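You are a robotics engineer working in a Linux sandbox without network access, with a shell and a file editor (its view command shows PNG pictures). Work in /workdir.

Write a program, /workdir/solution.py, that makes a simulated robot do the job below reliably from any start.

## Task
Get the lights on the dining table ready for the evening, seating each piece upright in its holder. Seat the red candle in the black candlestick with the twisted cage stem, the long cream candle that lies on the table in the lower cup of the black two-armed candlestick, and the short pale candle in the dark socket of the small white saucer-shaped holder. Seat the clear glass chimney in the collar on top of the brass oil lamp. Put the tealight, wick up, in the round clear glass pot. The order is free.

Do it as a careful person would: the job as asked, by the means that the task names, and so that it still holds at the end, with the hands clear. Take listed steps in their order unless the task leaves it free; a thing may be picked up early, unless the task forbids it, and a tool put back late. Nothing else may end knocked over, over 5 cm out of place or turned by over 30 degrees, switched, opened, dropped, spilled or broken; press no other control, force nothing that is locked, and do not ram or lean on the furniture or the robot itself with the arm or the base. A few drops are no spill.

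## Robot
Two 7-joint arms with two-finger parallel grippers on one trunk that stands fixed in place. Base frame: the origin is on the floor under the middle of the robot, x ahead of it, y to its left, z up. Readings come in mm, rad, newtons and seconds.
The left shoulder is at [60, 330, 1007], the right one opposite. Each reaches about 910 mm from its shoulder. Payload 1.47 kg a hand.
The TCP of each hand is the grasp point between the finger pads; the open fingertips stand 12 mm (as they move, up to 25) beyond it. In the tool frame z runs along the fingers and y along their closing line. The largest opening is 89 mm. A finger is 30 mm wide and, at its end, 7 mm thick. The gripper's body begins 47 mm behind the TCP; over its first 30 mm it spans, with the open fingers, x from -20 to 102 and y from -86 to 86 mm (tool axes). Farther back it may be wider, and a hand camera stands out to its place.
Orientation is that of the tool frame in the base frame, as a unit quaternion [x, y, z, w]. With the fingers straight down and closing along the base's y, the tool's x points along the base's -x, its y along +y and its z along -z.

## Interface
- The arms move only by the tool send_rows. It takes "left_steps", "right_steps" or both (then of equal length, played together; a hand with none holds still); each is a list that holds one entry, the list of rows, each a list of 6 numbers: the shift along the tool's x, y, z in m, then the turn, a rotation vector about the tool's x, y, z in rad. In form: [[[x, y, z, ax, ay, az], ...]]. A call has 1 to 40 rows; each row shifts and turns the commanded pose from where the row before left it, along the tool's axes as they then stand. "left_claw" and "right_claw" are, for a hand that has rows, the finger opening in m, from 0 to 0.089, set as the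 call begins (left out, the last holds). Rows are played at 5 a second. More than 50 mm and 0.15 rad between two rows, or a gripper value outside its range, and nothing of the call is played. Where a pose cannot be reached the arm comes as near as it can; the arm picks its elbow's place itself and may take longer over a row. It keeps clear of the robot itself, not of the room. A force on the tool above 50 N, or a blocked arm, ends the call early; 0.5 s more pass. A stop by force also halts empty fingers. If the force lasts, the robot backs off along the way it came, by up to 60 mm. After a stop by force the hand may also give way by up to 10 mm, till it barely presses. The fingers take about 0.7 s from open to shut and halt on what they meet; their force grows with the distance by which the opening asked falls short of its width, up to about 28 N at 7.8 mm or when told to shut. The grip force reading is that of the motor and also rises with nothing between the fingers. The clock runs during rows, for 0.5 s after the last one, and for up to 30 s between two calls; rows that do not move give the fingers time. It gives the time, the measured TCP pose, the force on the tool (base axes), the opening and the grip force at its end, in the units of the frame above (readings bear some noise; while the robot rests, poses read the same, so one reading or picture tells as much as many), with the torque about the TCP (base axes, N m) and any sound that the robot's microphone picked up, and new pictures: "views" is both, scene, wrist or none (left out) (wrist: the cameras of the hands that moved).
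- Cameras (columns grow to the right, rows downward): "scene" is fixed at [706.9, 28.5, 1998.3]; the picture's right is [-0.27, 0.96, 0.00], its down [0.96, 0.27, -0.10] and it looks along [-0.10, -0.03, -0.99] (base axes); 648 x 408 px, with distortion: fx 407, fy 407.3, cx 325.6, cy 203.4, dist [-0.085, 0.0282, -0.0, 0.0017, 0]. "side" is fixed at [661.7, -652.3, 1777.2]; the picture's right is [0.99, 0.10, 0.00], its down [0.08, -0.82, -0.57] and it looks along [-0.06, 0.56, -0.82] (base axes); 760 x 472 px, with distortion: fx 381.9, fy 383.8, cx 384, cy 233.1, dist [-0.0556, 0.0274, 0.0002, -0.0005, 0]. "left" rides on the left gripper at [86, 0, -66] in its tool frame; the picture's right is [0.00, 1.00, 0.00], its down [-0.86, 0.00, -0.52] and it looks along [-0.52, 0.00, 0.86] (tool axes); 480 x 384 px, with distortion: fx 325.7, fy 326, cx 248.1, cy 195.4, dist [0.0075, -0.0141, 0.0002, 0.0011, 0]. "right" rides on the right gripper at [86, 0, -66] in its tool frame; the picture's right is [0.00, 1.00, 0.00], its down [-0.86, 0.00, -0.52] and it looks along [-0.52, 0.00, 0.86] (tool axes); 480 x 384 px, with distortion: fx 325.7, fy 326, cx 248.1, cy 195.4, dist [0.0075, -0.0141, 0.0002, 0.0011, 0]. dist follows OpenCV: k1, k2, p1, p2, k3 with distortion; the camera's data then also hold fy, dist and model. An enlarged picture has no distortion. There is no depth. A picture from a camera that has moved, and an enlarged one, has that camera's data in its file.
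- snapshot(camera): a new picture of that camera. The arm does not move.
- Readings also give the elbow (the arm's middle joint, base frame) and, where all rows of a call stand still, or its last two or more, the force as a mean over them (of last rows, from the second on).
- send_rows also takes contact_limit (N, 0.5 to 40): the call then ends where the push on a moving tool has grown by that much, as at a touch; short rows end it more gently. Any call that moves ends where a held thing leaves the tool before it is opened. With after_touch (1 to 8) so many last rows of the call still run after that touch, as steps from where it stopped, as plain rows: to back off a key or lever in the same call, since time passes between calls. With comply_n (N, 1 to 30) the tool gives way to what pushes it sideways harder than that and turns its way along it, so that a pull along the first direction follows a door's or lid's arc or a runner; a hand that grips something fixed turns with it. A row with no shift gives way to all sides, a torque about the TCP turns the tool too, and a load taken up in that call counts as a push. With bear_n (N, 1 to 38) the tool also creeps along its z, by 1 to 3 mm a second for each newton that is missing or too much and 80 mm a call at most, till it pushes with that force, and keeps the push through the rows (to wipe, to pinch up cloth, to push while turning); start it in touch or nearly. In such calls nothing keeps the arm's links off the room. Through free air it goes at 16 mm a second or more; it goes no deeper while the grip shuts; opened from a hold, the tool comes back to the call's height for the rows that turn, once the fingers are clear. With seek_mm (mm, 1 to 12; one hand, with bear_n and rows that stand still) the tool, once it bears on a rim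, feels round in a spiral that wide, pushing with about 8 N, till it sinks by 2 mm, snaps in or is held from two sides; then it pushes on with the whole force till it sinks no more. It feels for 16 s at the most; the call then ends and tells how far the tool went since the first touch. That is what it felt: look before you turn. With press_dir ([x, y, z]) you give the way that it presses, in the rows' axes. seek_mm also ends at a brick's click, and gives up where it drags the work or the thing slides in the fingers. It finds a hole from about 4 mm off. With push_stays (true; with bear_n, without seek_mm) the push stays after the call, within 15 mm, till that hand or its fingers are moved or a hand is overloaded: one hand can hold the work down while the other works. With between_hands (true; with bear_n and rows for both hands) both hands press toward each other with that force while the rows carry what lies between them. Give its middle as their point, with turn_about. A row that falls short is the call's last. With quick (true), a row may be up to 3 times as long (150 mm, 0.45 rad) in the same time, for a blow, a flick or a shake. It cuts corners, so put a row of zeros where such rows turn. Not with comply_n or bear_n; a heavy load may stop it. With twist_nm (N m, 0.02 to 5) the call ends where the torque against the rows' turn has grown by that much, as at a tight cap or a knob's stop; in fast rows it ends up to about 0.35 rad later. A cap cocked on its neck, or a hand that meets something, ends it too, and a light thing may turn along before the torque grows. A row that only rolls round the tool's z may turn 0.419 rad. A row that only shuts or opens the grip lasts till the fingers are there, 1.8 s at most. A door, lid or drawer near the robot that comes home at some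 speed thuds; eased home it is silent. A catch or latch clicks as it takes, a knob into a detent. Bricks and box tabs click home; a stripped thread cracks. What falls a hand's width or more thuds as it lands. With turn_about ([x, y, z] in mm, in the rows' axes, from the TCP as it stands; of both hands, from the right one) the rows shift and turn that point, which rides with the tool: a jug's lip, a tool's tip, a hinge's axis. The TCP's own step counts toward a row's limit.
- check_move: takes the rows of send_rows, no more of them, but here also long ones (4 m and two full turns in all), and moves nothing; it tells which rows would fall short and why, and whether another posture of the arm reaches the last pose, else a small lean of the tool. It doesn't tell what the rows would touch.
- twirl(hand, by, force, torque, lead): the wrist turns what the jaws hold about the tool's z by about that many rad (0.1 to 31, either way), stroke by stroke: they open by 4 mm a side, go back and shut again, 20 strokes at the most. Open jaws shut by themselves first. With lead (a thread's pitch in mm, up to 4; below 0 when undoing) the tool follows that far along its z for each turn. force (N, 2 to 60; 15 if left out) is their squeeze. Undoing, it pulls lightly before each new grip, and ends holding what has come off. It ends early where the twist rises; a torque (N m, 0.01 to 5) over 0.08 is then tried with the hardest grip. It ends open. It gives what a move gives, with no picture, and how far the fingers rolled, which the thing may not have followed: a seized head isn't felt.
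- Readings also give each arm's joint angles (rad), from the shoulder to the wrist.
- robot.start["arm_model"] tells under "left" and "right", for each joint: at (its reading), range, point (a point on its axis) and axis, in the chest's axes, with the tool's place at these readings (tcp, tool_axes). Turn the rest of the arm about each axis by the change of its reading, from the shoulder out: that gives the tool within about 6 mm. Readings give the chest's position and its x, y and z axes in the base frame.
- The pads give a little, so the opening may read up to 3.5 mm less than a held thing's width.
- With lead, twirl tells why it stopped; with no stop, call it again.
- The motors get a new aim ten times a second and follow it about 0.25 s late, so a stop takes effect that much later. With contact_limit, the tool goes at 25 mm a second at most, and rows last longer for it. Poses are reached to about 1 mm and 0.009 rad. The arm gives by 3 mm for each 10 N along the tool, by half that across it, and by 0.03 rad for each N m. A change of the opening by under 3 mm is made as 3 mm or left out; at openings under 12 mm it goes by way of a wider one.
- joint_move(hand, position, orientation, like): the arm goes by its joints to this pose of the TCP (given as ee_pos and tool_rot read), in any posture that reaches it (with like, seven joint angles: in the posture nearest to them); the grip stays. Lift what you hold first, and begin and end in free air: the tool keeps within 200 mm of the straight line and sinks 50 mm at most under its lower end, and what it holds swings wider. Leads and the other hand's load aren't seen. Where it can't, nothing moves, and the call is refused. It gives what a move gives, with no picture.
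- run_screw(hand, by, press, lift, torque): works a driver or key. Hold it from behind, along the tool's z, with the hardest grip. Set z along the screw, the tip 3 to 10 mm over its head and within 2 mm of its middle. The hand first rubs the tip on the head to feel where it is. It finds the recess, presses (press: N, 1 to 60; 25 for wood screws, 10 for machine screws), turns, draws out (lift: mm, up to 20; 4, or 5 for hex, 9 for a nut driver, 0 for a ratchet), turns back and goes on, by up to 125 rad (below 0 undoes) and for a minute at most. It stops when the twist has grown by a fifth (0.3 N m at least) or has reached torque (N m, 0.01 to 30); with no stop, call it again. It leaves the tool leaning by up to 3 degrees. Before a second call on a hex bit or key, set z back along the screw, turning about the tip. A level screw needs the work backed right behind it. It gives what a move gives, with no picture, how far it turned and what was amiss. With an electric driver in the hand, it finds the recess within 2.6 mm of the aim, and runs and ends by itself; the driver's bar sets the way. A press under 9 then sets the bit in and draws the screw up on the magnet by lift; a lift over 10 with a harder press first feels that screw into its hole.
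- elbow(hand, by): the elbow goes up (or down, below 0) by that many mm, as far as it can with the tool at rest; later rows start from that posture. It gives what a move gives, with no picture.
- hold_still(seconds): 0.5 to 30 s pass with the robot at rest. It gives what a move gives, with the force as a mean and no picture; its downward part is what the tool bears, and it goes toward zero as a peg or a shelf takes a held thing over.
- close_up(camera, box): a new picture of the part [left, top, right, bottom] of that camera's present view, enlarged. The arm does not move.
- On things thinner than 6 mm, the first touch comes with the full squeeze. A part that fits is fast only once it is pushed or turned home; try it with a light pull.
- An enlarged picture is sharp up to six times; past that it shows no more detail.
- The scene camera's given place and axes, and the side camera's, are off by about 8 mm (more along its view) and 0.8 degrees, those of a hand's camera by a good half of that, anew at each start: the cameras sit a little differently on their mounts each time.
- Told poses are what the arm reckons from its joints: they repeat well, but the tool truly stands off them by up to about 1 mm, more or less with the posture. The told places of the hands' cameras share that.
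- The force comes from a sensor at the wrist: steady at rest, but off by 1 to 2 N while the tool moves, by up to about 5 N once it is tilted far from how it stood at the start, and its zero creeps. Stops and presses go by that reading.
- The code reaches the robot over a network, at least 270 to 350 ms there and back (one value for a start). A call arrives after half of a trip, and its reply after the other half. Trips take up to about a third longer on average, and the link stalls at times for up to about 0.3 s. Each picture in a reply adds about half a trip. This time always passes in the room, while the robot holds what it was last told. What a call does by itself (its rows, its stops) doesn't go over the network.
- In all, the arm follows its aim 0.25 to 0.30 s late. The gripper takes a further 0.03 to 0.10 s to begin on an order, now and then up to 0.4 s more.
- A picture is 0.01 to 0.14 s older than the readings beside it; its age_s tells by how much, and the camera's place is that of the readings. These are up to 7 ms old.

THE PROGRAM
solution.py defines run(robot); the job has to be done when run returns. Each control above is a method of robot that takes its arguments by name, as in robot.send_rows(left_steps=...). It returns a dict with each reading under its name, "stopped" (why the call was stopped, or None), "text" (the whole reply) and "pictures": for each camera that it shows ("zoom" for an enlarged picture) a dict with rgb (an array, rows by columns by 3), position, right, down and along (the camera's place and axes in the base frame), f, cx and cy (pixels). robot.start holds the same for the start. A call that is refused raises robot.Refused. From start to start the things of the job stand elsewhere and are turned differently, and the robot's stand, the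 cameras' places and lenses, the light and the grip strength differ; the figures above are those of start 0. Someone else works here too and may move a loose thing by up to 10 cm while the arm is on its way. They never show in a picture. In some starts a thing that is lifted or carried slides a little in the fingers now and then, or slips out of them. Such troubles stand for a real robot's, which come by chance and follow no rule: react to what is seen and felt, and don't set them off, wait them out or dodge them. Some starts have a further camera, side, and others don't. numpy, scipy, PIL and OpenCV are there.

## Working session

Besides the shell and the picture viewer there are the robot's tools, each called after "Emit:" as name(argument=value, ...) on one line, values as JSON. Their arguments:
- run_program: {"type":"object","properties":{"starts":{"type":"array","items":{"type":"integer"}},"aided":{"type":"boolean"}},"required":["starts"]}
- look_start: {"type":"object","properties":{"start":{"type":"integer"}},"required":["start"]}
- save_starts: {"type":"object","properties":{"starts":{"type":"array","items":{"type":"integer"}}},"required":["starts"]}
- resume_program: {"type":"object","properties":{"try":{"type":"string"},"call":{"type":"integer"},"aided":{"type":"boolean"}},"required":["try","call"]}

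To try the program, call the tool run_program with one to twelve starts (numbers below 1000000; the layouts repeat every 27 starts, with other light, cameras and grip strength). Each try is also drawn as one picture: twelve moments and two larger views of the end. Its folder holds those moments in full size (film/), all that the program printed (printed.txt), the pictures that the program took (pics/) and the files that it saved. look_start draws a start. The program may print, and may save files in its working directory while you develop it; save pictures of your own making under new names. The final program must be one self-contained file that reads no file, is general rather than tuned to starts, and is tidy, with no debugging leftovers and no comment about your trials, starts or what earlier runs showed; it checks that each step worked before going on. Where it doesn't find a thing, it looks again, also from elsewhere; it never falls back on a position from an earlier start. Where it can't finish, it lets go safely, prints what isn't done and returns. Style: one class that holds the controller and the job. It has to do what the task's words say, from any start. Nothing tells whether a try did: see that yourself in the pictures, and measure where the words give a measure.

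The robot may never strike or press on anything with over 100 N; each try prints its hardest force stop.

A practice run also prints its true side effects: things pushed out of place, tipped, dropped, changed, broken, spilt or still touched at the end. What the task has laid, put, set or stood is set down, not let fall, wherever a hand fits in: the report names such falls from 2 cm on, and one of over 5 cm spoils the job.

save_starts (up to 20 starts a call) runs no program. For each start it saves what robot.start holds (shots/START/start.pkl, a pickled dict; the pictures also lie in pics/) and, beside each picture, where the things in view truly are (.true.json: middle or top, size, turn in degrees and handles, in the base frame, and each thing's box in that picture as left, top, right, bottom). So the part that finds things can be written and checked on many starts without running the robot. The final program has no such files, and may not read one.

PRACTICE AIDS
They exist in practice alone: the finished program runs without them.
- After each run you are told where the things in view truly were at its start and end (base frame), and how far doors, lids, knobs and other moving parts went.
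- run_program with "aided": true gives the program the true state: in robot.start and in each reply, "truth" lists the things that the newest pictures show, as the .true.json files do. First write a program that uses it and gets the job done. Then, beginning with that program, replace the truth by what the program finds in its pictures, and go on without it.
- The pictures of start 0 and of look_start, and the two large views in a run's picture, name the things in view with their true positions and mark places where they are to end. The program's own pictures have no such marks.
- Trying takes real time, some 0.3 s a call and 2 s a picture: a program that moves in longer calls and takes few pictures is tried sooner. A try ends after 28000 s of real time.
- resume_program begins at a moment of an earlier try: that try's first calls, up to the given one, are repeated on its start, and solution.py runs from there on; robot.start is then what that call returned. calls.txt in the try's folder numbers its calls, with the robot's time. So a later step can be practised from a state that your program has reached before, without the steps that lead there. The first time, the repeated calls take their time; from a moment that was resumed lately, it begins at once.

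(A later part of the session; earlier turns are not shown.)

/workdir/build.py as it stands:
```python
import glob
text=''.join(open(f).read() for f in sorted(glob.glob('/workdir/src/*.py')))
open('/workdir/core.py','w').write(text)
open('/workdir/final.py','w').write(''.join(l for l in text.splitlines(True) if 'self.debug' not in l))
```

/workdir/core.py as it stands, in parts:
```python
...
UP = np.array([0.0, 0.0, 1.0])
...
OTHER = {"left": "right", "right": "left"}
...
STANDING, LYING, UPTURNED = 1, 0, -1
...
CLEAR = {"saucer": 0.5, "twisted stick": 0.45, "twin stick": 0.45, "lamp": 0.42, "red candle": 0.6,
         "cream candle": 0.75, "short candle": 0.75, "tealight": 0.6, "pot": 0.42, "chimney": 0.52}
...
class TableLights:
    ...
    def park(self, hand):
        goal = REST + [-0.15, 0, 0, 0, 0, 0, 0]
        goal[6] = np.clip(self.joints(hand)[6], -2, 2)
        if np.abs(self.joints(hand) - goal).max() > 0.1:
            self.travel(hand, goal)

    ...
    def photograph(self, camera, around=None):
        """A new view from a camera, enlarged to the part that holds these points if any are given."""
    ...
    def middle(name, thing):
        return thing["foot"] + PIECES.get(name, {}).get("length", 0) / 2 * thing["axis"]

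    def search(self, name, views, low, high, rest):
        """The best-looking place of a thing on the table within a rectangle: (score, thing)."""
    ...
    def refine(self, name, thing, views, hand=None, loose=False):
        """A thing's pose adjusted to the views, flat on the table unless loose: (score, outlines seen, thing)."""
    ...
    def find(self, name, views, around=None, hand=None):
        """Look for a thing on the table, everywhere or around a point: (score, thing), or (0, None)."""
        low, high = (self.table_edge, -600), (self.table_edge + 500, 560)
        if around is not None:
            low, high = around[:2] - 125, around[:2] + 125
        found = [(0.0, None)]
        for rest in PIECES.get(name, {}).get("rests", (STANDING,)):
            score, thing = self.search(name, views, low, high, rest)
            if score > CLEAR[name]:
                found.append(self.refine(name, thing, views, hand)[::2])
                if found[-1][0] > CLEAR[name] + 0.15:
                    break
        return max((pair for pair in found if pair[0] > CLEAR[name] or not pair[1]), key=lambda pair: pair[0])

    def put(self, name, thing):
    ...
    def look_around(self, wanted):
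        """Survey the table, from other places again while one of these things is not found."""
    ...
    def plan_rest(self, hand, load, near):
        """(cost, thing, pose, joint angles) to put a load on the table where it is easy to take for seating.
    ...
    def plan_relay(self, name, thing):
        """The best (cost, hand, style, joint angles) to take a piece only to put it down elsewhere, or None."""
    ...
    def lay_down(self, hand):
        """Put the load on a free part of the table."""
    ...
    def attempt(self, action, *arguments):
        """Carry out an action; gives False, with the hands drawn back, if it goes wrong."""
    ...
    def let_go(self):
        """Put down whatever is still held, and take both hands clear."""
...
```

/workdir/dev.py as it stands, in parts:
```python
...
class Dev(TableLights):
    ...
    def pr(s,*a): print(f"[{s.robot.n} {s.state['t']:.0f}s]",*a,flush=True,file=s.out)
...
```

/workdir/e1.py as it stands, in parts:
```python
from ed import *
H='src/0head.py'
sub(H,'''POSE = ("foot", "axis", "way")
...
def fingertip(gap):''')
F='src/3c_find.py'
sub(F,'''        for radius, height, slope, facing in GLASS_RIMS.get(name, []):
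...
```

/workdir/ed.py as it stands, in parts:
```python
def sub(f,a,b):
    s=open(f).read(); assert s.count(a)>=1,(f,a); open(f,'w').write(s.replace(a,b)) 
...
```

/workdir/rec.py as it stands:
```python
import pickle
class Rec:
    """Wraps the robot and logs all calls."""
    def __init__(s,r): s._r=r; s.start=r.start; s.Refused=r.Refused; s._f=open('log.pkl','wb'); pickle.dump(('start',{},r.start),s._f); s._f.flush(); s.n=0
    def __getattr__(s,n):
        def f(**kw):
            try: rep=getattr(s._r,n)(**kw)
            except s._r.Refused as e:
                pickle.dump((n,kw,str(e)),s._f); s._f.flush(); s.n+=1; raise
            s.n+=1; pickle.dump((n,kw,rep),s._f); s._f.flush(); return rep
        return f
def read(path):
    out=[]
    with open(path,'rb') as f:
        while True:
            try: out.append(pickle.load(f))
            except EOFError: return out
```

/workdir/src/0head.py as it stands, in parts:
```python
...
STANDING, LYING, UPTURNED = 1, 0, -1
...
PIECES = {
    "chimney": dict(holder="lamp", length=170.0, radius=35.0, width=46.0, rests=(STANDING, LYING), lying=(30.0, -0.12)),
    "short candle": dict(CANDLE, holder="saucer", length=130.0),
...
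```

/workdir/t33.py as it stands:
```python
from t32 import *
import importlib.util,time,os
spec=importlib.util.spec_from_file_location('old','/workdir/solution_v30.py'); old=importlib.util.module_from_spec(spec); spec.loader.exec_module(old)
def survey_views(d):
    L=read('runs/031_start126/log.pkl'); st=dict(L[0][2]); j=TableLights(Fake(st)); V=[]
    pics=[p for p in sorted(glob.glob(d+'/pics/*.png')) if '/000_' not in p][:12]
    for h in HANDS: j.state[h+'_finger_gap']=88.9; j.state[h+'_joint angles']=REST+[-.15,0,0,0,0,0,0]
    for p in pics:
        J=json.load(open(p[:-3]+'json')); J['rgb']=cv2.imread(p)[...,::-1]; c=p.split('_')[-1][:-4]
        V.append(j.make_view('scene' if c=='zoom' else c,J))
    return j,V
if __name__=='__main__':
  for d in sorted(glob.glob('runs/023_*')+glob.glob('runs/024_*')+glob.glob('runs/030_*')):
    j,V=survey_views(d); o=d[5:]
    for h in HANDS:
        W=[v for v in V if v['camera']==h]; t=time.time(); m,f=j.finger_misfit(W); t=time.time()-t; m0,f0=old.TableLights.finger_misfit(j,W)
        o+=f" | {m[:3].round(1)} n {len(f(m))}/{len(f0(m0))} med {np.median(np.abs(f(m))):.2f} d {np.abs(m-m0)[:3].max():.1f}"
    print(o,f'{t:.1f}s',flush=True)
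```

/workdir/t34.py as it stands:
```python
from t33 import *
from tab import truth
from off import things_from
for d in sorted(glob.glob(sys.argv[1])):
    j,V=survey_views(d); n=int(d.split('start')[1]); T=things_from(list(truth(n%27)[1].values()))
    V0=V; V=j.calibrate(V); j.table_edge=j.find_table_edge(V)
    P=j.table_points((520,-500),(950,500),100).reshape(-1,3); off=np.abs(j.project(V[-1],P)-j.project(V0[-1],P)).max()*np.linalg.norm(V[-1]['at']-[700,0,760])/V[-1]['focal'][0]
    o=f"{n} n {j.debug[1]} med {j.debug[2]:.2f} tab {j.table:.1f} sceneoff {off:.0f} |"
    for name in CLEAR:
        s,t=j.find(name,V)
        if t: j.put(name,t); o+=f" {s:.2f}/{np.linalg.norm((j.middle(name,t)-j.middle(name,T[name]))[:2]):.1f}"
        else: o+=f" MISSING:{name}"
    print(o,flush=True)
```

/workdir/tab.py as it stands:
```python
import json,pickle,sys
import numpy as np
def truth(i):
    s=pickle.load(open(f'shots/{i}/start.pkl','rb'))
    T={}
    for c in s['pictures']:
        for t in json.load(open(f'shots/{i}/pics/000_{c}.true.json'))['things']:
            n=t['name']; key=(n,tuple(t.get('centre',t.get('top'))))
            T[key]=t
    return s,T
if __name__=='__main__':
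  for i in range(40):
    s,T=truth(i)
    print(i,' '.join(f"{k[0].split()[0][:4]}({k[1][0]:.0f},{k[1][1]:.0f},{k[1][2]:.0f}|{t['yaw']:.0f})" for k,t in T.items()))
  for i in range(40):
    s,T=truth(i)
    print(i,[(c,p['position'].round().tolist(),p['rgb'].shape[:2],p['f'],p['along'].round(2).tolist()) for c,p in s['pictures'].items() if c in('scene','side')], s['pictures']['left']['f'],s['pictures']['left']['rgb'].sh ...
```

```bash
cd /workdir && cat src/4plan.py src/2move.py
```

```text
    # ---------------------------------------------------------------- planning

    def grasp(self, name, thing, style):
        """The tool pose on a piece for a style of grasp: (lean toward the foot, distance from it, heading).

        On a lying piece the heading is 0 for the camera on the foot's side, or half a turn for the other side.
        """
        lean, along, angle = style
        foot, axis = thing["foot"], thing["axis"]
        lying = rest_of(thing) == LYING
        if name == "tealight" and not lying:
            axes = tool_frame(np.cos(lean) * heading(angle) - np.sin(lean) * UP, UP + heading(angle))
            return self.middle(name, thing) + (along - 7.5) * UP - axes @ [-11, 0, fingertip(37)], axes
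        inward, camera_side = (-UP, -np.cos(angle) * axis) if lying else (heading(angle), -axis)
        axes = tool_frame(np.cos(lean) * tool_frame(axis, inward)[:, 0] - np.sin(lean) * axis, camera_side)
        tcp = foot + along * axis - 6 * axes[:, 2]
        corner = tcp[2] + fingertip(PIECES[name]["width"]) * axes[2, 2] - 15 * abs(axes[2, 0])
        return tcp + max(self.table + 2 - corner, 0) / axes[2, 2] * axes[:, 2] if corner < self.table + 2 else tcp, axes

    def grasp_styles(self, name, thing):
        """Ways to take a piece for seating it, grouped by how it then sits in the hand, each group with a cost."""
        lying = rest_of(thing) == LYING
        if name == "tealight" and lying:
            return [(0, [(np.radians(33), 7.5, np.pi)])]
        if name == "tealight":
            choices = [(68, 5, 0), (60, 5, 0.5), (78, 5, 0.8), (52, 5, 1.3), (44, 7, 2.6), (40, 8, 4)]
        elif name == "chimney":
            choices = [(42, 120, 0), (32, 120, 0.4), (50, 130, 0.6), (20, 125, 1)]
        else:
            choices = [(35, 75, 0), (28, 75, 0.2), (35, 60, 0.7), (20, 75, 0.8), (28, 100, 1.5)]
        headings = [0.0] if lying else np.radians(np.arange(-90, 91, 15))
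        return [(cost, [(np.radians(lean), along, angle) for angle in headings]) for lean, along, cost in choices]

    @staticmethod
    def load_in(name, thing, pose):
        """The piece as a load of a hand that grips it at this pose."""
        tcp, axes = pose
        return dict(name=name, foot=axes.T @ (thing["foot"] - tcp), axis=axes.T @ thing["axis"],
                    width=PIECES[name]["width"], sag=SAG * hangs(name, thing))

    @staticmethod
    def holding(load, foot, axis, toward):
        """The tool pose that holds the load at this foot and axis, with the fingers pointing that way."""
        axes = tool_frame(axis, toward) @ tool_frame(load["axis"], UP).T
        return foot - axes @ load["foot"], axes

    def seat_of(self, name):
        holder = PIECES[name]["holder"]
        return self.things[holder]["foot"] + HOLDERS[holder]["seat"] * UP

    def over_rim(self, load, angle, height, back=0.0):
        """The tool pose that holds the load upright over its holder's rim, with the fingers at this heading.

        The tealight is held a little beyond the pot's middle, where the hand gets in deepest.
        """
        holder = PIECES[load["name"]]["holder"]
        beyond = 10 * (holder == "pot") - back
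        foot = self.things[holder]["foot"] + (HOLDERS[holder]["rim"] + height) * UP + beyond * heading(angle)
        return self.holding(load, foot, UP, heading(angle))

    def before_rim(self, load, angle):
        """The tool pose from which a holder is approached."""
        return self.over_rim(load, angle, 40 + load["sag"], 70 + load["sag"])

    def bearing(self, hand, name):
        """The heading from a hand's shoulder to a thing."""
        x, y, _ = self.things[name]["foot"] - self.arms[hand]["point"][0]
        return np.arctan2(y, x)

    def plan_seating(self, hand, load, near):
        """(cost, heading, joint angles over the rim) of the best way to seat a load, or None."""
        holder = PIECES[load["name"]]["holder"]
        angles = self.bearing(hand, holder) + np.radians(np.arange(-48, 49, 8))
        room = dict(gap=load["width"] + PLAY, load=load, touch=holder)
        if holder == "pot":
            extra, depth, room["skip"] = 0, -58 * load["axis"][2], holder
        else:
            extra = 2 * np.maximum(0.8 - np.abs(angles - self.bearing(OTHER[hand], holder)), 0)
            depth = HOLDERS[holder]["rim"] - HOLDERS[holder]["seat"]
        above = [self.over_rim(load, angle, 25 + load["sag"]) for angle in angles]
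        joints, cost = self.postures(hand, above, near, **room)
        cost += extra
        for best in np.argsort(cost)[:6]:
            ends = self.over_rim(load, angles[best], -depth - 3), self.before_rim(load, angles[best])
            if np.isfinite(cost[best]) and all(self.line_is_free(hand, joints[best], above[best], end, **room)
                                               for end in ends):
                return cost[best], angles[best], joints[best]
        return None

    def can_seat(self, name):
        """Whether a hand could seat a piece, wherever it had got it from."""
        thing = dict(self.things[name], axis=UP)
        return any(self.plan_seating(hand, self.load_in(name, thing, self.grasp(name, thing, styles[0])), REST)
                   for hand, (_, styles) in product(HANDS, self.grasp_styles(name, thing)))

    def pinch(self, angle, side, lean):
        """The tool pose with the fingers astride the pot's wall, on its left or right as seen along a heading.

        The part of the pads that is below the rim is centred on the wall's bulge, so that the pot does not roll.
        """
        way, outward = heading(angle), heading(angle + side * np.pi / 2)
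        wall = unit(UP + 0.135 * outward)
        axes = tool_frame(np.cos(lean) * way - np.sin(lean) * wall, wall)
        rim = self.things["pot"]["foot"] + HOLDERS["pot"]["rim"] * UP + 57.5 * outward
        return rim + 18 * (way / np.tan(2 * lean) - wall) - axes @ [-15, 0, fingertip(0)], axes

    def plan_drawing(self):
        """(cost, hand, style of pinch, joint angles, shift) to bring the pot nearer to a shoulder, or None."""
        room, plans = dict(gap=PINCH_GAP, load=None, skip="pot", touch="pot"), []
        for hand, turn in product(HANDS, (0, -0.6, 0.6)):
            shift = -POT_SHIFT * heading(self.bearing(hand, "pot") + turn)
            track = self.things["pot"]["foot"] + shift + np.linspace(0, HOLDERS["pot"]["rim"], 4)[:, None] * UP
            if self.distance_to(self.standing("pot"), track).min() < 64:
                continue
            styles = [(self.bearing(hand, "pot") + side * swing, side, lean)
                      for side, swing, lean in product((1, -1), (0, 0.25, 0.5), np.radians([30, 40, 50]))]
            poses = [self.pinch(*style) for style in styles]
            joints, cost = self.postures(hand, poses, REST, **room)
            for style, (tcp, axes), near, price in zip(styles, poses, joints, cost):
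                if np.isfinite(price) and all(self.line_is_free(hand, near, (tcp, axes), (tcp + way, axes), **room)
                                              for way in (60 * UP, shift, shift + 60 * UP)):
                    plans.append((price + 5 * abs(turn), hand, style, near, shift))
        return min(plans, key=lambda plan: plan[0], default=None)

    def plan_taking(self, hand, name, thing, styles):
        """(cost, style, joint angles at the grasp) of the best of these grasps, or None."""
        poses = [self.grasp(name, thing, style) for style in styles]
        room = dict(gap=PIECES[name]["width"] + PLAY, load=None, skip=name, touch=name)
        joints, cost = self.postures(hand, poses, REST, **room)
        for best in np.argsort(cost)[:4]:
            tcp, axes = poses[best]
            ends = self.hover(name, thing, poses[best]), (tcp + (LIFT + SAG * hangs(name, thing)) * UP, axes)
            if np.isfinite(cost[best]) and all(self.line_is_free(hand, joints[best], poses[best], end, **room)
                                               for end in ends):
                return cost[best], styles[best], joints[best]
        return None

    @staticmethod
    def hover(name, thing, pose, part=1.0):
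        """The pose from which a grasp is approached, or a part of the way there."""
        tcp, axes = pose
        return tcp + part * (-130 * axes[:, 2] if hangs(name, thing) else 90 * unit(UP - 0.6 * axes[:, 2])), axes

    def plan_direct(self, name, thing):
        """The best (cost, hand, style, joint angles) to take a piece so that it can be seated, or None."""
        plans = []
        for hand, (extra, styles) in product(HANDS, self.grasp_styles(name, thing)):
            if plans and extra > min(plan[0] for plan in plans):
                continue
            taking = self.plan_taking(hand, name, thing, styles)
            seating = taking and self.plan_seating(
                hand, self.load_in(name, thing, self.grasp(name, thing, taking[1])), taking[2])
            if seating:
                plans.append((extra + taking[0] + seating[0], hand, *taking[1:]))
        return min(plans, key=lambda plan: plan[0], default=None)

    def plan_rest(self, hand, load, near):
        """(cost, thing, pose, joint angles) to put a load on the table where it is easy to take for seating.

        Candles are laid down. Anything else is stood up if the fingers point toward its foot, else laid down.
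        """
        name = load["name"]
        lying = "candle" in name or load["axis"][2] > -0.3
        places = self.table_points((self.table_edge + 65, -420), (self.table_edge + 260, 430), 40).reshape(-1, 3)
        turns = np.radians(np.arange(0, 360, 45) if lying else [-30, 30])
        feet, axes, ways = self.resting(name, np.repeat(places, len(turns), 0), np.tile(turns, len(places)),
                                        LYING if lying else STANDING)
        points = feet[:, None] + np.linspace(0, PIECES[name]["length"], 9)[:, None] * axes[:, None]
        free = self.distance_to(self.standing(name), points).min(1) - PIECES[name]["radius"]
        free = np.minimum(free, points[..., 0].min(1) - self.table_edge - 25)
        things = [dict(zip(POSE, pose)) for pose, room in zip(zip(feet, axes, ways), free) if room > 25]
        if not things:
            return None
        poses = [self.holding(load, thing["foot"], thing["axis"], -UP if lying else thing["way"]) for thing in things]
        now = self.forward(hand, near)
        effort = [np.linalg.norm(tcp - now[0][0]) / 300 + Rotation.from_matrix(now[1][0].T @ tool).magnitude() / 1.5
                  for tcp, tool in poses]
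        chosen = np.argsort(effort)[:200]
        room = dict(gap=load["width"] + PLAY, load=load, touch=name)
        joints, cost = self.postures(hand, [poses[k] for k in chosen], near, **room)
        cost += np.take(effort, chosen) / 2
        again = np.full(len(chosen), 8.0)
        for taker in HANDS if PIECES[name]["holder"] in self.things else ():
            for _, styles in self.grasp_styles(name, things[0]):
                grasps = [self.grasp(name, things[k], styles[len(styles) // 2]) for k in chosen]
                if self.plan_seating(taker, self.load_in(name, things[chosen[0]], grasps[0]), REST):
                    again = np.minimum(again, self.postures(taker, grasps, REST, gap=load["width"] + PLAY, load=None,
                                                            skip=name, touch=name)[1])
                    break
        for best in np.argsort(cost + 1.5 * again)[:6]:
            tcp, tool = poses[chosen[best]]
            above = tcp + (80 + load["sag"]) * UP, tool
            if np.isfinite(cost[best]) and self.line_is_free(hand, joints[best], (tcp, tool), above, **room):
                return cost[best] + again[best], things[chosen[best]], (tcp, tool), joints[best]
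        return None

    def plan_relay(self, name, thing):
        """The best (cost, hand, style, joint angles) to take a piece only to put it down elsewhere, or None."""
        length, headings = PIECES[name]["length"], np.radians(np.arange(-120, 121, 8))
        if rest_of(thing) == STANDING:
            styles = list(product(np.radians([22, 30, 40, 55, 70, 85]), [max(length - 35, 5)], headings))
        elif rest_of(thing) == UPTURNED:
            styles = list(product(np.radians([28, 33]), [6], headings))
        elif name == "tealight":
            styles = list(product(np.radians([25, 33, 40]), [length / 2], [np.pi]))
        else:
            alongs = [110, 140] if name == "chimney" else length * np.array([0.5, 0.33, 0.67, 0.16, 0.84])
            styles = [(lean, along, np.pi * (lean < 0))
                      for lean, along in product(np.radians([5, 20, 40, -5, -20, -40]), alongs)]
        plans = []
        for hand in HANDS:
            taking = self.plan_taking(hand, name, thing, styles)
            rest = taking and self.plan_rest(
                hand, self.load_in(name, thing, self.grasp(name, thing, taking[1])), taking[2])
            if rest and self.plan_direct(name, rest[1]):
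                plans.append((taking[0] + rest[0], hand, *taking[1:]))
        return min(plans, key=lambda plan: plan[0], default=None)

    def plan_watching(self, hand, angle):
        """Joint angles from which the other hand's camera sees a hand's load and its holder from the side.

        After setbacks the place varies, for another background.
        """
        load, watcher = self.held[hand], OTHER[hand]
        holder = PIECES[load["name"]]["holder"]
        rim = self.things[holder]["foot"] + HOLDERS[holder]["rim"] * UP
        arm, radii = self.arm_spheres(hand, self.joints(hand), self.gap(hand), None)
        poses, extra = [], []
        for swing, dip, distance, down in product((45, 60, 75, 90, 105), (22, 35, 48), (300, 400, 520), (UP, -UP)):
            way = heading(angle + np.radians(swing if watcher == "right" else -swing))
            at = rim + 60 * UP + distance * (np.sin(np.radians(dip)) * UP - np.cos(np.radians(dip)) * way)
            targets = rim + np.array([0, 50, 140])[:, None, None] * UP
            lines = targets + np.linspace(65 / distance, 1, 25)[:, None] * (at - targets)
            open_air = np.minimum(self.distance_to(self.standing(), lines),
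                                  (np.linalg.norm(lines[:, :, None] - arm[0], axis=3) - radii).min(2)).min(1)
            poses.append(self.camera_pose(at, rim + 60 * UP, down))
            extra.append(((swing - 90) / 35) ** 2 + ((dip - 32) / 25) ** 2 + distance / 400
                         + np.maximum(25 - open_air, 0) @ [0.08, 0.08, 0.03])
        extra += self.random.uniform(0, 1.5 * self.setbacks[load["name"]], len(extra))
        order = np.argsort(extra)
        joints, cost = self.postures(watcher, [poses[k] for k in order])
        cost += np.take(extra, order)
        if not np.isfinite(cost.min()):
            raise RuntimeError(f"the {watcher} hand finds no place to watch from")
        return joints[cost.argmin()]

    # ---------------------------------------------------------------- moving

    def call(self, control, **arguments):
        """Use one of the robot's controls and keep its readings."""
        try:
            reply = getattr(self.robot, control)(**arguments)
        except self.robot.Refused as refusal:
            raise RuntimeError(f"{control} was refused: {refusal}") from refusal
        self.state.update(reply)
        return reply

    def check_hold(self, hand):
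        """Notice when the load has left the fingers."""
        load = self.held[hand]
        if load and self.gap(hand) < 0.5 * load["width"]:
            self.held[hand] = None
            self.things.pop(load["name"])
            self.doubted.add(load["name"])
            raise RuntimeError(f"the {load['name']} slipped out of the fingers")

    def travel(self, hand, goal, pose=None):
        """Go through free air to these joint angles, ending exactly at the pose if one is given."""
        for margin, over_table in ((30, True), (15, True), (20, False), (8, False)):
            path = self.find_path(hand, goal, margin, over_table)
            if path is not None:
                break
        else:
            raise RuntimeError(f"there is no free way for the {hand} arm")
        splits = 0
        while path:
            tcp, tool = (part[0] for part in self.forward(hand, path[0])[:2])
            if pose is not None and len(path) == 1:
                tcp, tool = pose
            try:
                reply = self.call("joint_move", hand=hand, position=tcp.tolist(), like=path[0].tolist(),
                                  orientation=Rotation.from_matrix(tool).as_quat().tolist())
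            except RuntimeError:
                if splits == 6:
                    raise
                splits += 1
                path.insert(0, (self.joints(hand) + path[0]) / 2)
                continue
            path.pop(0)
            self.check_hold(hand)
            if reply["stopped"]:
                raise RuntimeError(f"the {hand} arm was stopped: {reply['stopped']}")

    def travel_to(self, hand, pose, near):
        """Go through free air to a pose, in the posture that is nearest to these joint angles."""
        joints, cost = self.inverse(hand, pose[0][None], pose[1][None], [near])
        if not np.isfinite(cost[0]):
            raise RuntimeError(f"the {hand} arm cannot reach its goal")
        self.travel(hand, joints[0], pose)

    def shift(self, hand, legs, twist=(0, 0, 0), **options):
        """Move the tool by (vector, row length) legs while it turns by a base-frame rotation vector."""
        axes = self.pose(hand)[1]
        steps = []
        for vector, row in legs:
            count = int(np.ceil(max(np.linalg.norm(vector) / row, np.linalg.norm(twist) / len(legs) / 0.08, 1)))
            steps += [np.asarray(vector, float) / count] * count
        turn = axes.T @ twist / len(steps)
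        rows = []
        for step in steps:
            rows.append([*(axes.T @ step / 1000).tolist(), *turn.tolist()])
            axes = axes @ turned(turn)
        for first in range(0, len(rows), 40):
            reply = self.call("send_rows", **{hand + "_steps": [rows[first:first + 40]]}, **options)
            self.check_hold(hand)
            if reply["stopped"]:
                return reply["stopped"]
        return None

    def glide(self, hand, pose, row=20.0, **options):
        """Move the tool straight to a pose; gives the reason if it was stopped."""
        tcp, axes = self.pose(hand)
        twist = Rotation.from_matrix(pose[1] @ axes.T).as_rotvec()
        return self.shift(hand, [(pose[0] - tcp, row)], twist, **options)

    def glide_freely(self, hand, pose, row=12.0):
        """Glide where nothing should be in the way."""
        stopped = self.glide(hand, pose, row, contact_limit=8)
        if stopped:
            raise RuntimeError(f"the {hand} hand met something: {stopped}")

    def set_fingers(self, hand, gap):
        self.call("send_rows", **{hand + "_steps": [[[0.0] * 6] * 3], hand + "_claw": gap / 1000})

    def park(self, hand):
        goal = REST + [-0.15, 0, 0, 0, 0, 0, 0]
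        goal[6] = np.clip(self.joints(hand)[6], -2, 2)
        if np.abs(self.joints(hand) - goal).max() > 0.1:
            self.travel(hand, goal)
```

```bash
cd /workdir && cat dev.py t41.py; ls runs | tail -20
```

```text
import sys,time,traceback,pickle
from core import *
from rec import Rec
from off import NAMES
np.set_printoptions(precision=2,suppress=True,linewidth=200)
class Dev(TableLights):
    tru={}; t0=0
    def call(s,control,**kw):
        if not hasattr(s,'sf'): s.sf=open('states.pkl','wb')
        pickle.dump((s.robot.n+1,pickle.dumps({k:getattr(s,k) for k in ('things','held','mounts','bias','table','table_edge','seated','setbacks','doubted','handled')})),s.sf); s.sf.flush()
        r=super().call(control,**kw)
        if r.get('stopped'): s.pr('  stopped',control,r['stopped'][:75])
        if r.get('sound') or 'sound' in r['text'].lower(): s.pr('  SOUND',[l for l in r['text'].split('\n') if 'sound' in l.lower()])
        for t in r.get('truth') or []:
            n=NAMES.get(t['name'],t['name']); p=np.array(t.get('top',t.get('centre',[0,0,0])),float)
            if n=='spare candle': n='red candle' if np.linalg.norm(p-s.mid('red candle'))<np.linalg.norm(p-s.mid('cream candle')) else 'cream candle'
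            if n not in CLEAR or (n=='pot' and 'top' not in t): continue
            if n in s.tru and n in s.things and n in s.standing() and s.state['t']>s.t0+.5 and np.linalg.norm(s.tru[n][0]-p)>4: s.pr('  TRUTH moved',n,s.tru[n][0],p,t.get('tilt',0),t.get('yaw',0))
            s.tru[n]=(p,t.get('tilt',0),t.get('yaw',0))
        return r
    def mid(s,n):
        for h,l in s.held.items():
            if l and l['name']==n: return s.middle(n,s.carried(h))
        if n in s.things: return s.middle(n,s.things[n])
        return s.tru[n][0] if n in s.tru else np.array([0 if n=='red candle' else 1300,0,0])
    def dump(s,tag,views):
        from rp import draw
        T={**s.things,**{l['name']:s.carried(h) for h,l in s.held.items() if l}}
        cv2.imwrite(f'{tag}{s.robot.n:03}.jpg',np.hstack([draw(s,v,T) for v in views]))
    def pr(s,*a): print(f"[{s.robot.n} {s.state['t']:.0f}s]",*a,flush=True,file=s.out)
    out=None
    def step(s,name):
        try: return super().step(name)
        except RuntimeError as e: s.pr('!!',name,e); raise
    def err(s,n):
        if n not in s.tru or n not in s.things: return ''
        return (s.mid(n)+(HOLDERS[n]['seat']*UP if n in HOLDERS else 0)-s.tru[n][0]).round(1),s.tru[n][1]
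    def relocate(s,n,views,hand=None):
        r=super().relocate(n,views,hand); s.pr(' relocate',n,r,np.array(s.refine(n,s.things[n],views,hand)[:2]),s.err(n)); return r
    def take(s,name,hand,style,joints):
        s.pr('take',name,hand,np.degrees(style[0]).round(),style[1],np.degrees(style[2]).round(),joints); r=super().take(name,hand,style,joints); s.pr(' took',r,s.gap(hand)); return r
    def measure(s,hand,views):
        r=super().measure(hand,views); n=s.held[hand]['name']; res,sc,sh,sl,shift=s.debug
        s.pr(' measure',r,np.array([q[0] for q in res]),round(sh,2),sl[:3],shift,'| off',s.carried(hand)['foot']-s.seat_of(n),'err',*s.err(n),s.err(PIECES[n]['holder'])[0]); return r
    def lower(s,hand):
        r=super().lower(hand); s.pr(' lower',round(r,1),s.state[hand+'_contact_force']); return r
    def find_in_holder(s,n,views,hand=None):
        s.debug=None; r=super().find_in_holder(n,views,hand)
        if s.debug and (r or hand): sc,seen,t=s.debug; s.pr(' in_holder',n,bool(r),round(sc,2),round(seen,1),t['foot']-s.seat_of(n),t['axis'][:2],s.tru.get(n))
        return r
    def lay_down(s,hand): s.pr('lay down',hand); super().lay_down(hand)
    def look_around(s,w):
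        super().look_around(w); s.t0=s.t0 or s.state['t']; s.pr('looked',round(s.table,1),s.table_edge,'missing',s.doubted)
    def plan_direct(s,*a):
        r=super().plan_direct(*a); s.pr('direct',a[0],r and (round(r[0],2),r[1])); return r
    def plan_relay(s,*a):
        r=super().plan_relay(*a); s.pr('relay',r and (round(r[0],2),r[1])); return r
def run(robot):
    Dev.tru={}; Dev.out=open('dev.txt','w'); Dev(Rec(robot)).run()

class Flip(Dev):
    """Turns the tealight upside down, forgets it, and then does the tealight's part of the job."""
    blind=False
    def relocate(s,n,views,hand=None): return False if s.blind else super().relocate(n,views,hand)
    def watch(s,views):
        if not s.blind: super().watch(views)
    def release(s,hand,thing):
        s.pr(' release at',s.middle('tealight',s.carried(hand)),s.carried(hand)['axis'],s.tru.get('tealight')); super().release(hand,thing); s.pr(' released',s.middle('tealight',thing),s.tru.get('tealight'))
    def run(s):
        s.look_around(CLEAR); s.blind=True
        t=s.things['tealight']; s.things['tealight']=dict(t,foot=t['foot']+15*UP,axis=-UP)
        for _ in range(2): s.attempt(s.step,'tealight')
        s.blind=False; s.things.pop('tealight'); s.doubted.add('tealight'); s.pr('---- flipped',s.tru['tealight'])
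        for _ in range(8):
            if 'tealight' not in s.seated: s.attempt(s.step,'tealight')
        s.let_go(); print(s.seated,s.tru['tealight'])
class Tea(Dev):
    """Only the tealight's part of the job."""
    def shift(s,hand,legs,*a,**k):
        r=super().shift(hand,legs,*a,**k)
        if 'pot' in s.handled and not s.held[hand] and 'tealight' not in s.handled: s.pr('   shift',s.gap(hand),s.state[hand+'_contact_force'],s.tru.get('pot'))
        return r
    def release(s,hand,thing):
        s.pr(' release, true',s.tru.get('tealight')); super().release(hand,thing)
    def run(s):
        s.look_around(CLEAR)
        for _ in range(12):
            if 'tealight' not in s.seated: s.attempt(s.step,'tealight')
        s.let_go(); print(s.seated)
class Pinch(Dev):
    def pinch(self, angle, side, lean, ahead=5, deep=18):
        way, outward = heading(angle), heading(angle + side * np.pi / 2)
        wall = unit(UP + 0.135 * outward)
        axes = tool_frame(np.cos(lean) * way - np.sin(lean) * wall, wall)
        corner = self.things["pot"]["foot"] + HOLDERS["pot"]["rim"] * UP + 57.5 * outward - deep * wall + ahead * way
        return corner - axes @ [-15, 0, fingertip(0)], axes
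    def run(s):
        s.look_around(CLEAR); h='right'; s.set_fingers(h,PINCH_GAP); rng=np.random.default_rng(int(s.tru['pot'][0][1])%100)
        for lean,deep,ahead in [(30,18,5),(30,18,12),(30,18,18),(30,12,5),(30,12,12),(40,14,0),(40,14,6),(40,14,12)]:
          for side in (1,-1,1):
            p0,_,y0=s.tru['pot']; s.things['pot']['foot'][:2]=p0[:2]
            st=(s.bearing(h,'pot')+side*rng.uniform(0,.5),side,np.radians(lean),ahead,deep); tcp,axes=s.pinch(*st)
            j,c=s.postures(h,[(tcp,axes)],REST,gap=26,load=None,skip='pot',touch='pot')
            if not np.isfinite(c[0]): s.pr('no',st); continue
            try:
                s.travel_to(h,(tcp+60*UP,axes),j[0]); s.glide_freely(h,(tcp,axes),row=5); s.photograph('scene'); s.set_fingers(h,0); s.photograph('scene')
                p1,tl,y1=s.tru['pot']; way=heading(st[0]); out=heading(st[0]+side*np.pi/2)
                s.pr(f"lean {lean} deep {deep} ahead {ahead} side {side:2} facet {(np.degrees(st[0])+side*90-y0)%90:3.0f} -> along {(p1-p0)@way:5.1f} out {(p1-p0)@out:5.1f} up {(p1-p0)[2]} yaw {side*((y1-y0+180)%360-180):4.0f} tilt {tl} gap {s.gap(h)}")
                s.set_fingers(h,PINCH_GAP); s.shift(h,[(60*UP,12)]); s.photograph('scene')
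            except RuntimeError as e: s.pr(e); s.shift(h,[(60*UP,12)])
class Halt(Exception): pass
class First(Dev):
    """Stops at the first trouble."""
    def find(s,n,views,around=None,hand=None):
        r=super().find(n,views,around,hand)
        if around is None: s.pr('  find',n,round(r[0],2),r[1] and r[1]['foot'])
        return r
    def survey(s,shift):
        if s.things: raise Halt()
        return super().survey(shift)
    def attempt(s,*a):
        if not super().attempt(*a): raise Halt()
        return True
    def run(s):
        with suppress(Halt): super().run()
class Tea40(Tea):
    def grasp_styles(s,n,t): return super().grasp_styles(n,t)[-1:]
def run(robot):
    Dev.tru={}; Dev.out=open('dev.txt','w'); globals()[open('/workdir/mode.txt').read().strip()](Rec(robot)).run()
from t33 import *
from rp import draw
L,at,view=load('031_start125'); j=at(31); d='runs/030_start125'
for h in HANDS: j.state[h+'_finger_gap']=88.9; j.state[h+'_joint angles']=REST+[-.15,0,0,0,0,0,0]
for n in list(PIECES)[1:]: j.things[n]=dict(foot=j.seat_of(n),axis=UP.copy(),way=UP)
j.things.pop('chimney')
pics=sorted(glob.glob(d+'/pics/*.png'))[-36:]; V=[]
for p in pics:
    J=json.load(open(p[:-3]+'json')); J['rgb']=cv2.imread(p)[...,::-1]; c=p.split('_')[-1][:-4]
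    V.append(j.make_view('scene' if c=='zoom' else c,J))
if __name__=='__main__':
  for k in range(3):
    W=V[12*k:12*k+12]; s,t=j.search('chimney',W,(600,-300),(760,-100),LYING); print(k,s,t,j.middle('chimney',t)); r=j.refine('chimney',t,W); print(r,j.middle('chimney',r[2]))
    if k==0: t0=r[2]
  ims=[]
  for v in V:
    c=j.project(v,np.array([674,-190,786.])); sc=2.2*np.linalg.norm(v['at']-[674,-190,786.])/v['focal'][0]
    if 0<c[0]<v['rgb'].shape[1] and 0<c[1]<v['rgb'].shape[0]:
        im=draw(j,v,{'chimney':t0},sc); ims.append(cv2.warpAffine(im,np.array([[1,0,220-sc*c[0]],[0,1,220-sc*c[1]]]),(440,440)))
  cv2.imwrite('v/m.png',grid(ims[:12],4))
028_start42
028_start69
028_start96
029_start22
029_start25
029_start7
030_start124
030_start125
030_start126
030_start127
030_start128
030_start129
030_start130
030_start131
030_start132
030_start133
030_start134
030_start150
031_start125
031_start126
```

```bash
cd /workdir && pkill -f t34.py; cat > t42.py <<'E'
from t41 import *
for k in range(3):
    W=V[12*k:12*k+12]; s,t=j.search('chimney',W,(600,-300),(760,-100),LYING)
    for _ in range(3):
        sc,seen,t=j.refine('chimney',t,W,loose=True); print(k,round(sc,2),round(seen,1),j.middle('chimney',t)-j.table*UP,t['axis'])
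print(j.table)
E
time python3 t42.py; grep -n -i chimney runs/030_start125/printed.txt | head -20; ls runs/030_start125
```

```text
0 0.56 6.6 [ 675.337 -189.435   25.992] [ 0.644 -0.764 -0.032]
0 0.56 6.6 [ 675.344 -189.427   25.889] [ 0.644 -0.764 -0.032]
0 0.56 6.6 [ 675.345 -189.425   25.889] [ 0.644 -0.764 -0.032]
1 0.53 7.8 [ 675.324 -189.678   26.21 ] [ 0.645 -0.764 -0.035]
1 0.53 7.8 [ 675.324 -189.698   26.077] [ 0.645 -0.764 -0.034]
1 0.53 7.8 [ 675.325 -189.703   26.054] [ 0.645 -0.764 -0.034]
2 0.62 6.3 [ 674.855 -189.034   26.312] [ 0.645 -0.763 -0.032]
2 0.62 6.3 [ 674.852 -189.014   26.225] [ 0.645 -0.763 -0.032]
2 0.62 6.3 [ 674.867 -189.013   26.217] [ 0.645 -0.763 -0.032]
758.9195479541304
1:Setback: the chimney and its holder are not seen together
2:Setback: the chimney and its holder are not seen together
3:Setback: the chimney and its holder are not seen together
4:Setback: the chimney and its holder are not seen together
5:Setback: the chimney and its holder are not seen together
6:Setback: the chimney and its holder are not seen together
7:Setback: the fingers did not get the chimney
8:Setback: not found: chimney
9:Not seated: chimney
calls.txt
film
film.png
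pics
printed.txt
solution.py
real	0m19.116s
user	0m20.579s
sys	0m1.085s
```

```bash
cd /workdir && python3 - <<'E'
from ed import *
sub('src/0head.py','lying=(30.0, -0.12))','lying=(26.0, -0.03))')
E
python3 build.py; cat > t42.py <<'E'
from t41 import *
for k in range(3):
    W=V[12*k:12*k+12]
    for rest in (STANDING,LYING):
        t0=time.time(); s,t=j.search('chimney',W,(480,-600),(980,560),rest); r=j.refine('chimney',t,W); print(k,rest,round(s,2),round(r[0],2),round(r[1],1),j.middle('chimney',r[2]),round(time.time()-t0))
    for lo,hi in (((480,-600),(980,-330)),((480,-60),(980,560))):
        s,t=j.search('chimney',W,lo,hi,LYING); r=j.refine('chimney',t,W); print('   false',round(s,2),round(r[0],2),round(r[1],1),j.middle('chimney',r[2]))
E
time python3 t42.py; cat t33.py | head -30
```

```text
0 1 0.22 0.22 2.7 [559.948 498.355 843.92 ] 3
0 0 0.49 0.56 6.6 [ 675.329 -189.438  784.92 ] 18
   false 0.3 0.29 3.5 [ 731.981 -538.496  784.92 ]
   false 0.23 0.22 1.4 [807.203 334.289 784.92 ]
1 1 0.25 0.24 2.4 [ 697.923 -500.209  843.92 ] 4
1 0 0.49 0.53 7.8 [ 675.308 -189.706  784.92 ] 21
   false 0.31 0.27 1.7 [ 735.304 -578.091  784.92 ]
   false 0.28 0.28 2.1 [825.786 304.081 784.92 ]
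2 1 0.26 0.26 1.6 [847.989 361.015 843.92 ] 4
2 0 0.6 0.62 6.4 [ 674.815 -188.993  784.92 ] 18
   false 0.24 0.22 4.3 [ 705.147 -566.837  784.92 ]
   false 0.24 0.29 1.7 [783.391 327.854 784.92 ]
from t32 import *
import importlib.util,time,os
spec=importlib.util.spec_from_file_location('old','/workdir/solution_v30.py'); old=importlib.util.module_from_spec(spec); spec.loader.exec_module(old)
def survey_views(d):
    L=read('runs/031_start126/log.pkl'); st=dict(L[0][2]); j=TableLights(Fake(st)); V=[]
    pics=[p for p in sorted(glob.glob(d+'/pics/*.png')) if '/000_' not in p][:12]
    for h in HANDS: j.state[h+'_finger_gap']=88.9; j.state[h+'_joint angles']=REST+[-.15,0,0,0,0,0,0]
    for p in pics:
        J=json.load(open(p[:-3]+'json')); J['rgb']=cv2.imread(p)[...,::-1]; c=p.split('_')[-1][:-4]
        V.append(j.make_view('scene' if c=='zoom' else c,J))
    return j,V
if __name__=='__main__':
  for d in sorted(glob.glob('runs/023_*')+glob.glob('runs/024_*')+glob.glob('runs/030_*')):
    j,V=survey_views(d); o=d[5:]
    for h in HANDS:
        W=[v for v in V if v['camera']==h]; t=time.time(); m,f=j.finger_misfit(W); t=time.time()-t; m0,f0=old.TableLights.finger_misfit(j,W)
        o+=f" | {m[:3].round(1)} n {len(f(m))}/{len(f0(m0))} med {np.median(np.abs(f(m))):.2f} d {np.abs(m-m0)[:3].max():.1f}"
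    print(o,f'{t:.1f}s',flush=True)
real	2m4.602s
user	2m2.332s
sys	0m3.349s
```

```bash
cd /workdir && python3 - <<'E'
from ed import *
sub('src/3c_find.py','''            score, thing = self.search(name, views, low, high, rest)
            if score > CLEAR[name]:
                found.append(self.refine(name, thing, views, hand)[::2])
                if found[-1][0] > CLEAR[name] + 0.15:
                    break
        return max((pair for pair in found if pair[0] > CLEAR[name] or not pair[1]), key=lambda pair: pair[0])
''','''            toppled = name == "chimney" and name in self.handled and rest == LYING
            clear = CLEAR[name] - 0.12 * toppled
            score, thing = self.search(name, views, low, high, rest)
            if score > clear:
                score, _, thing = self.refine(name, thing, views, hand)
                if score > max(clear, best[0]):
                    best = score, thing
                if score > clear + 0.15:
                    break
        return best
''')
sub('src/3c_find.py','''        found = [(0.0, None)]
''','''        best = 0.0, None
''')
s=open('dev.py').read()
s=s.replace('class Tea40(Tea):','''class Topple(Dev):
    """Takes the chimney, lets it topple on the table, forgets it and then seats it."""
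    def run(s):
        s.look_around(CLEAR); n='chimney'
        for _ in range(4):
            if not any(s.held.values()): s.attempt(s.step,n)
        h=next(h for h,l in s.held.items() if l); load=s.held[h]
        s.park(OTHER[h])
        fake=dict(load); import core
        src=open('/workdir/core.py').read(); a=src.index('    def plan_rest('); b=src.index('    def plan_relay(')
        import textwrap; ns=dict(vars(core)); exec(textwrap.dedent(src[a:b]).replace('lying = "candle" in name or','lying = True or').replace('cost + 1.5 * again','cost + s_rand(len(cost))'),ns)
        rng=np.random.default_rng(int(abs(s.things['lamp']['foot'][1]))); ns['s_rand']=lambda k: rng.uniform(0,6,k)
        s.plan_rest=lambda *a: ns['plan_rest'](s,*a)
        s.lay_down(h); del s.plan_rest
        s.things.pop(n); s.doubted.add(n); s.park(h); s.photograph('scene'); s.pr('---- toppled',s.tru[n])
        for _ in range(10):
            if n not in s.seated: s.attempt(s.step,n)
        s.let_go(); print(s.seated,s.tru[n])
class Tea40(Tea):''')
open('dev.py','w').write(s)
E
python3 build.py; echo Topple > mode.txt; cat stub.py; cp stub.py solution.py
```

```text
import sys; sys.path.insert(0,'/workdir')
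from dev import run
```

Emit:
run_program(starts=[1000,1001,1002], aided=true)

```text
start 1000: the program ran to its end; ended at 267 s after 115 calls; force stops 0; side effects: none; picture: runs/032_start1000/film.png
truly, at the start (base frame, mm): spare candle middle [580.0, 30.0, 770.0], turned 180.0 degrees; twisted candlestick socket top [860.0, 350.0, 995.0], turned 180.0 degrees; spare candle middle [660.0, -50.0, 770.0], turned 180.0 degrees; twin candlestick low socket top [834.0, 168.0, 1006.0], turned 180.0 degrees; candle middle [590.0, 395.0, 770.0], turned 180.0 degrees; chamberstick socket top [710.0, 290.0, 772.0], turned 120.0 degrees; lamp chimney middle [586.0, 191.0, 845.0], turned 98.0 degrees; lamp gallery top [740.0, 50.0, 900.0], turned 180.0 degrees; tealight middle [574.0, -297.0, 767.0], turned 124.0 degrees; glass pot top [871.0, -251.0, 768.0], turned 97.0 degrees
truly, at the end (base frame, mm): spare candle middle [580.0, 30.0, 770.0], turned 180.0 degrees; twisted candlestick socket top [860.0, 350.0, 995.0], turned 180.0 degrees; spare candle middle [660.0, -50.0, 770.0], turned 180.0 degrees; twin candlestick low socket top [834.0, 168.0, 1006.0], turned 180.0 degrees; candle middle [590.0, 395.0, 770.0], turned 180.0 degrees; chamberstick socket top [710.0, 290.0, 772.0], turned 120.0 degrees; lamp chimney middle [741.0, 50.0, 985.0], turned -135.0 degrees; lamp gallery top [740.0, 50.0, 900.0], turned 180.0 degrees; tealight middle [574.0, -297.0, 767.0], turned 124.0 degrees; glass pot top [871.0, -251.0, 768.0], turned 97.0 degrees
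truly, parts that move: lamp wick wheel turns from 0 (shut) to 90 (open) degrees: 0 at the start, 0 to 0 on the way, 0 at the end
{'chimney'} (array([741.,  50., 985.]), 0, -135.0)

start 1001: the program crashed; ended at 103 s after 43 calls; force stops 0; side effects: lamp chimney is still touched; picture: runs/032_start1001/film.png
truly, at the start (base frame, mm): spare candle middle [580.0, -20.0, 770.0], turned 180.0 degrees; twisted candlestick socket top [860.0, 300.0, 995.0], turned 180.0 degrees; spare candle middle [660.0, -100.0, 770.0], turned 180.0 degrees; twin candlestick low socket top [834.0, 118.0, 1006.0], turned 180.0 degrees; candle middle [590.0, 345.0, 770.0], turned 180.0 degrees; chamberstick socket top [710.0, 240.0, 772.0], turned 120.0 degrees; lamp chimney middle [693.0, 115.0, 845.0], turned -134.0 degrees; lamp gallery top [740.0, 0.0, 900.0], turned 180.0 degrees; tealight middle [599.0, -286.0, 767.0], turned 178.0 degrees; glass pot top [801.0, -354.0, 768.0], turned 9.0 degrees
truly, at the end (base frame, mm): spare candle middle [580.0, -20.0, 770.0], turned 180.0 degrees; twisted candlestick socket top [860.0, 300.0, 995.0], turned 180.0 degrees; spare candle middle [660.0, -100.0, 770.0], turned 180.0 degrees; twin candlestick low socket top [834.0, 118.0, 1006.0], turned 180.0 degrees; candle middle [590.0, 345.0, 770.0], turned 180.0 degrees; chamberstick socket top [710.0, 240.0, 772.0], turned 120.0 degrees; lamp chimney middle [692.0, 115.0, 941.0], turned -134.0 degrees; lamp gallery top [740.0, 0.0, 900.0], turned 180.0 degrees; tealight middle [599.0, -286.0, 767.0], turned 178.0 degrees; glass pot top [801.0, -354.0, 768.0], turned 9.0 degrees; lamp wick wheel middle [740.0, 52.0, 888.0], turned to 0.0 degrees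 (shut 0.0, open 90.0); oil lamp middle [740.0, 0.0, 841.0], turned 180.0 degrees; twin candlestick middle [872.0, 85.0, 985.0], turned 180.0 degrees; enamel chamberstick middle [698.0, 240.0, 782.0], turned 180.0 degrees; twisted candlestick middle [860.0, 300.0, 886.0], turned 180.0 degrees
truly, parts that move: lamp wick wheel turns from 0 (shut) to 90 (open) degrees: 0 at the start, 0 to 0 on the way, 0 at the end
Traceback (most recent call last):
  File "/workdir/dev.py", line 147, in run
    Dev.tru={}; Dev.out=open('dev.txt','w'); globals()[open('/workdir/mode.txt').read().strip()](Rec(robot)).run()
                                             ~~~~~~~~~~~~~~~~~~~~~~~~~~~~~~~~~~~~~~~~~~~~~~~~~~~~~~~~~~~~~~~~~~~^^
  File "/workdir/dev.py", line 139, in run
    s.lay_down(h); del s.plan_rest
    ~~~~~~~~~~^^^
  File "/workdir/dev.py", line 51, in lay_down
    def lay_down(s,hand): s.pr('lay down',hand); super().lay_down(hand)
                                                 ~~~~~~~~~~~~~~~~^^^^^^
  File "/workdir/core.py", line 1527, in lay_down
    raise RuntimeError(f"there is no place to put the {load['name']} down")
RuntimeError: there is no place to put the chimney down

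start 1002: the program ran to its end; ended at 268 s after 116 calls; force stops 0; side effects: none; picture: runs/032_start1002/film.png
truly, at the start (base frame, mm): spare candle middle [630.0, 30.0, 770.0], turned 180.0 degrees; twisted candlestick socket top [910.0, 350.0, 995.0], turned 180.0 degrees; spare candle middle [710.0, -50.0, 770.0], turned 180.0 degrees; twin candlestick low socket top [884.0, 167.0, 1006.0], turned 180.0 degrees; candle middle [640.0, 395.0, 770.0], turned 180.0 degrees; chamberstick socket top [760.0, 290.0, 772.0], turned 120.0 degrees; lamp chimney middle [722.0, 174.0, 845.0], turned 99.0 degrees; lamp gallery top [790.0, 50.0, 900.0], turned 180.0 degrees; tealight middle [857.0, -319.0, 767.0], turned -141.0 degrees; glass pot top [860.0, -210.0, 768.0], turned 179.0 degrees
truly, at the end (base frame, mm): spare candle middle [630.0, 30.0, 770.0], turned 180.0 degrees; twisted candlestick socket top [910.0, 350.0, 995.0], turned 180.0 degrees; spare candle middle [710.0, -50.0, 770.0], turned 180.0 degrees; twin candlestick low socket top [884.0, 167.0, 1006.0], turned 180.0 degrees; candle middle [640.0, 395.0, 770.0], turned 180.0 degrees; chamberstick socket top [760.0, 290.0, 772.0], turned 120.0 degrees; lamp chimney middle [790.0, 50.0, 985.0], turned 180.0 degrees; lamp gallery top [790.0, 50.0, 900.0], turned 180.0 degrees; tealight middle [857.0, -319.0, 767.0], turned -141.0 degrees; glass pot top [860.0, -210.0, 768.0], turned 179.0 degrees
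truly, parts that move: lamp wick wheel turns from 0 (shut) to 90 (open) degrees: 0 at the start, 0 to 0 on the way, 0 at the end
{'chimney'} (array([790.,  50., 985.]), 0, 180.0)
```

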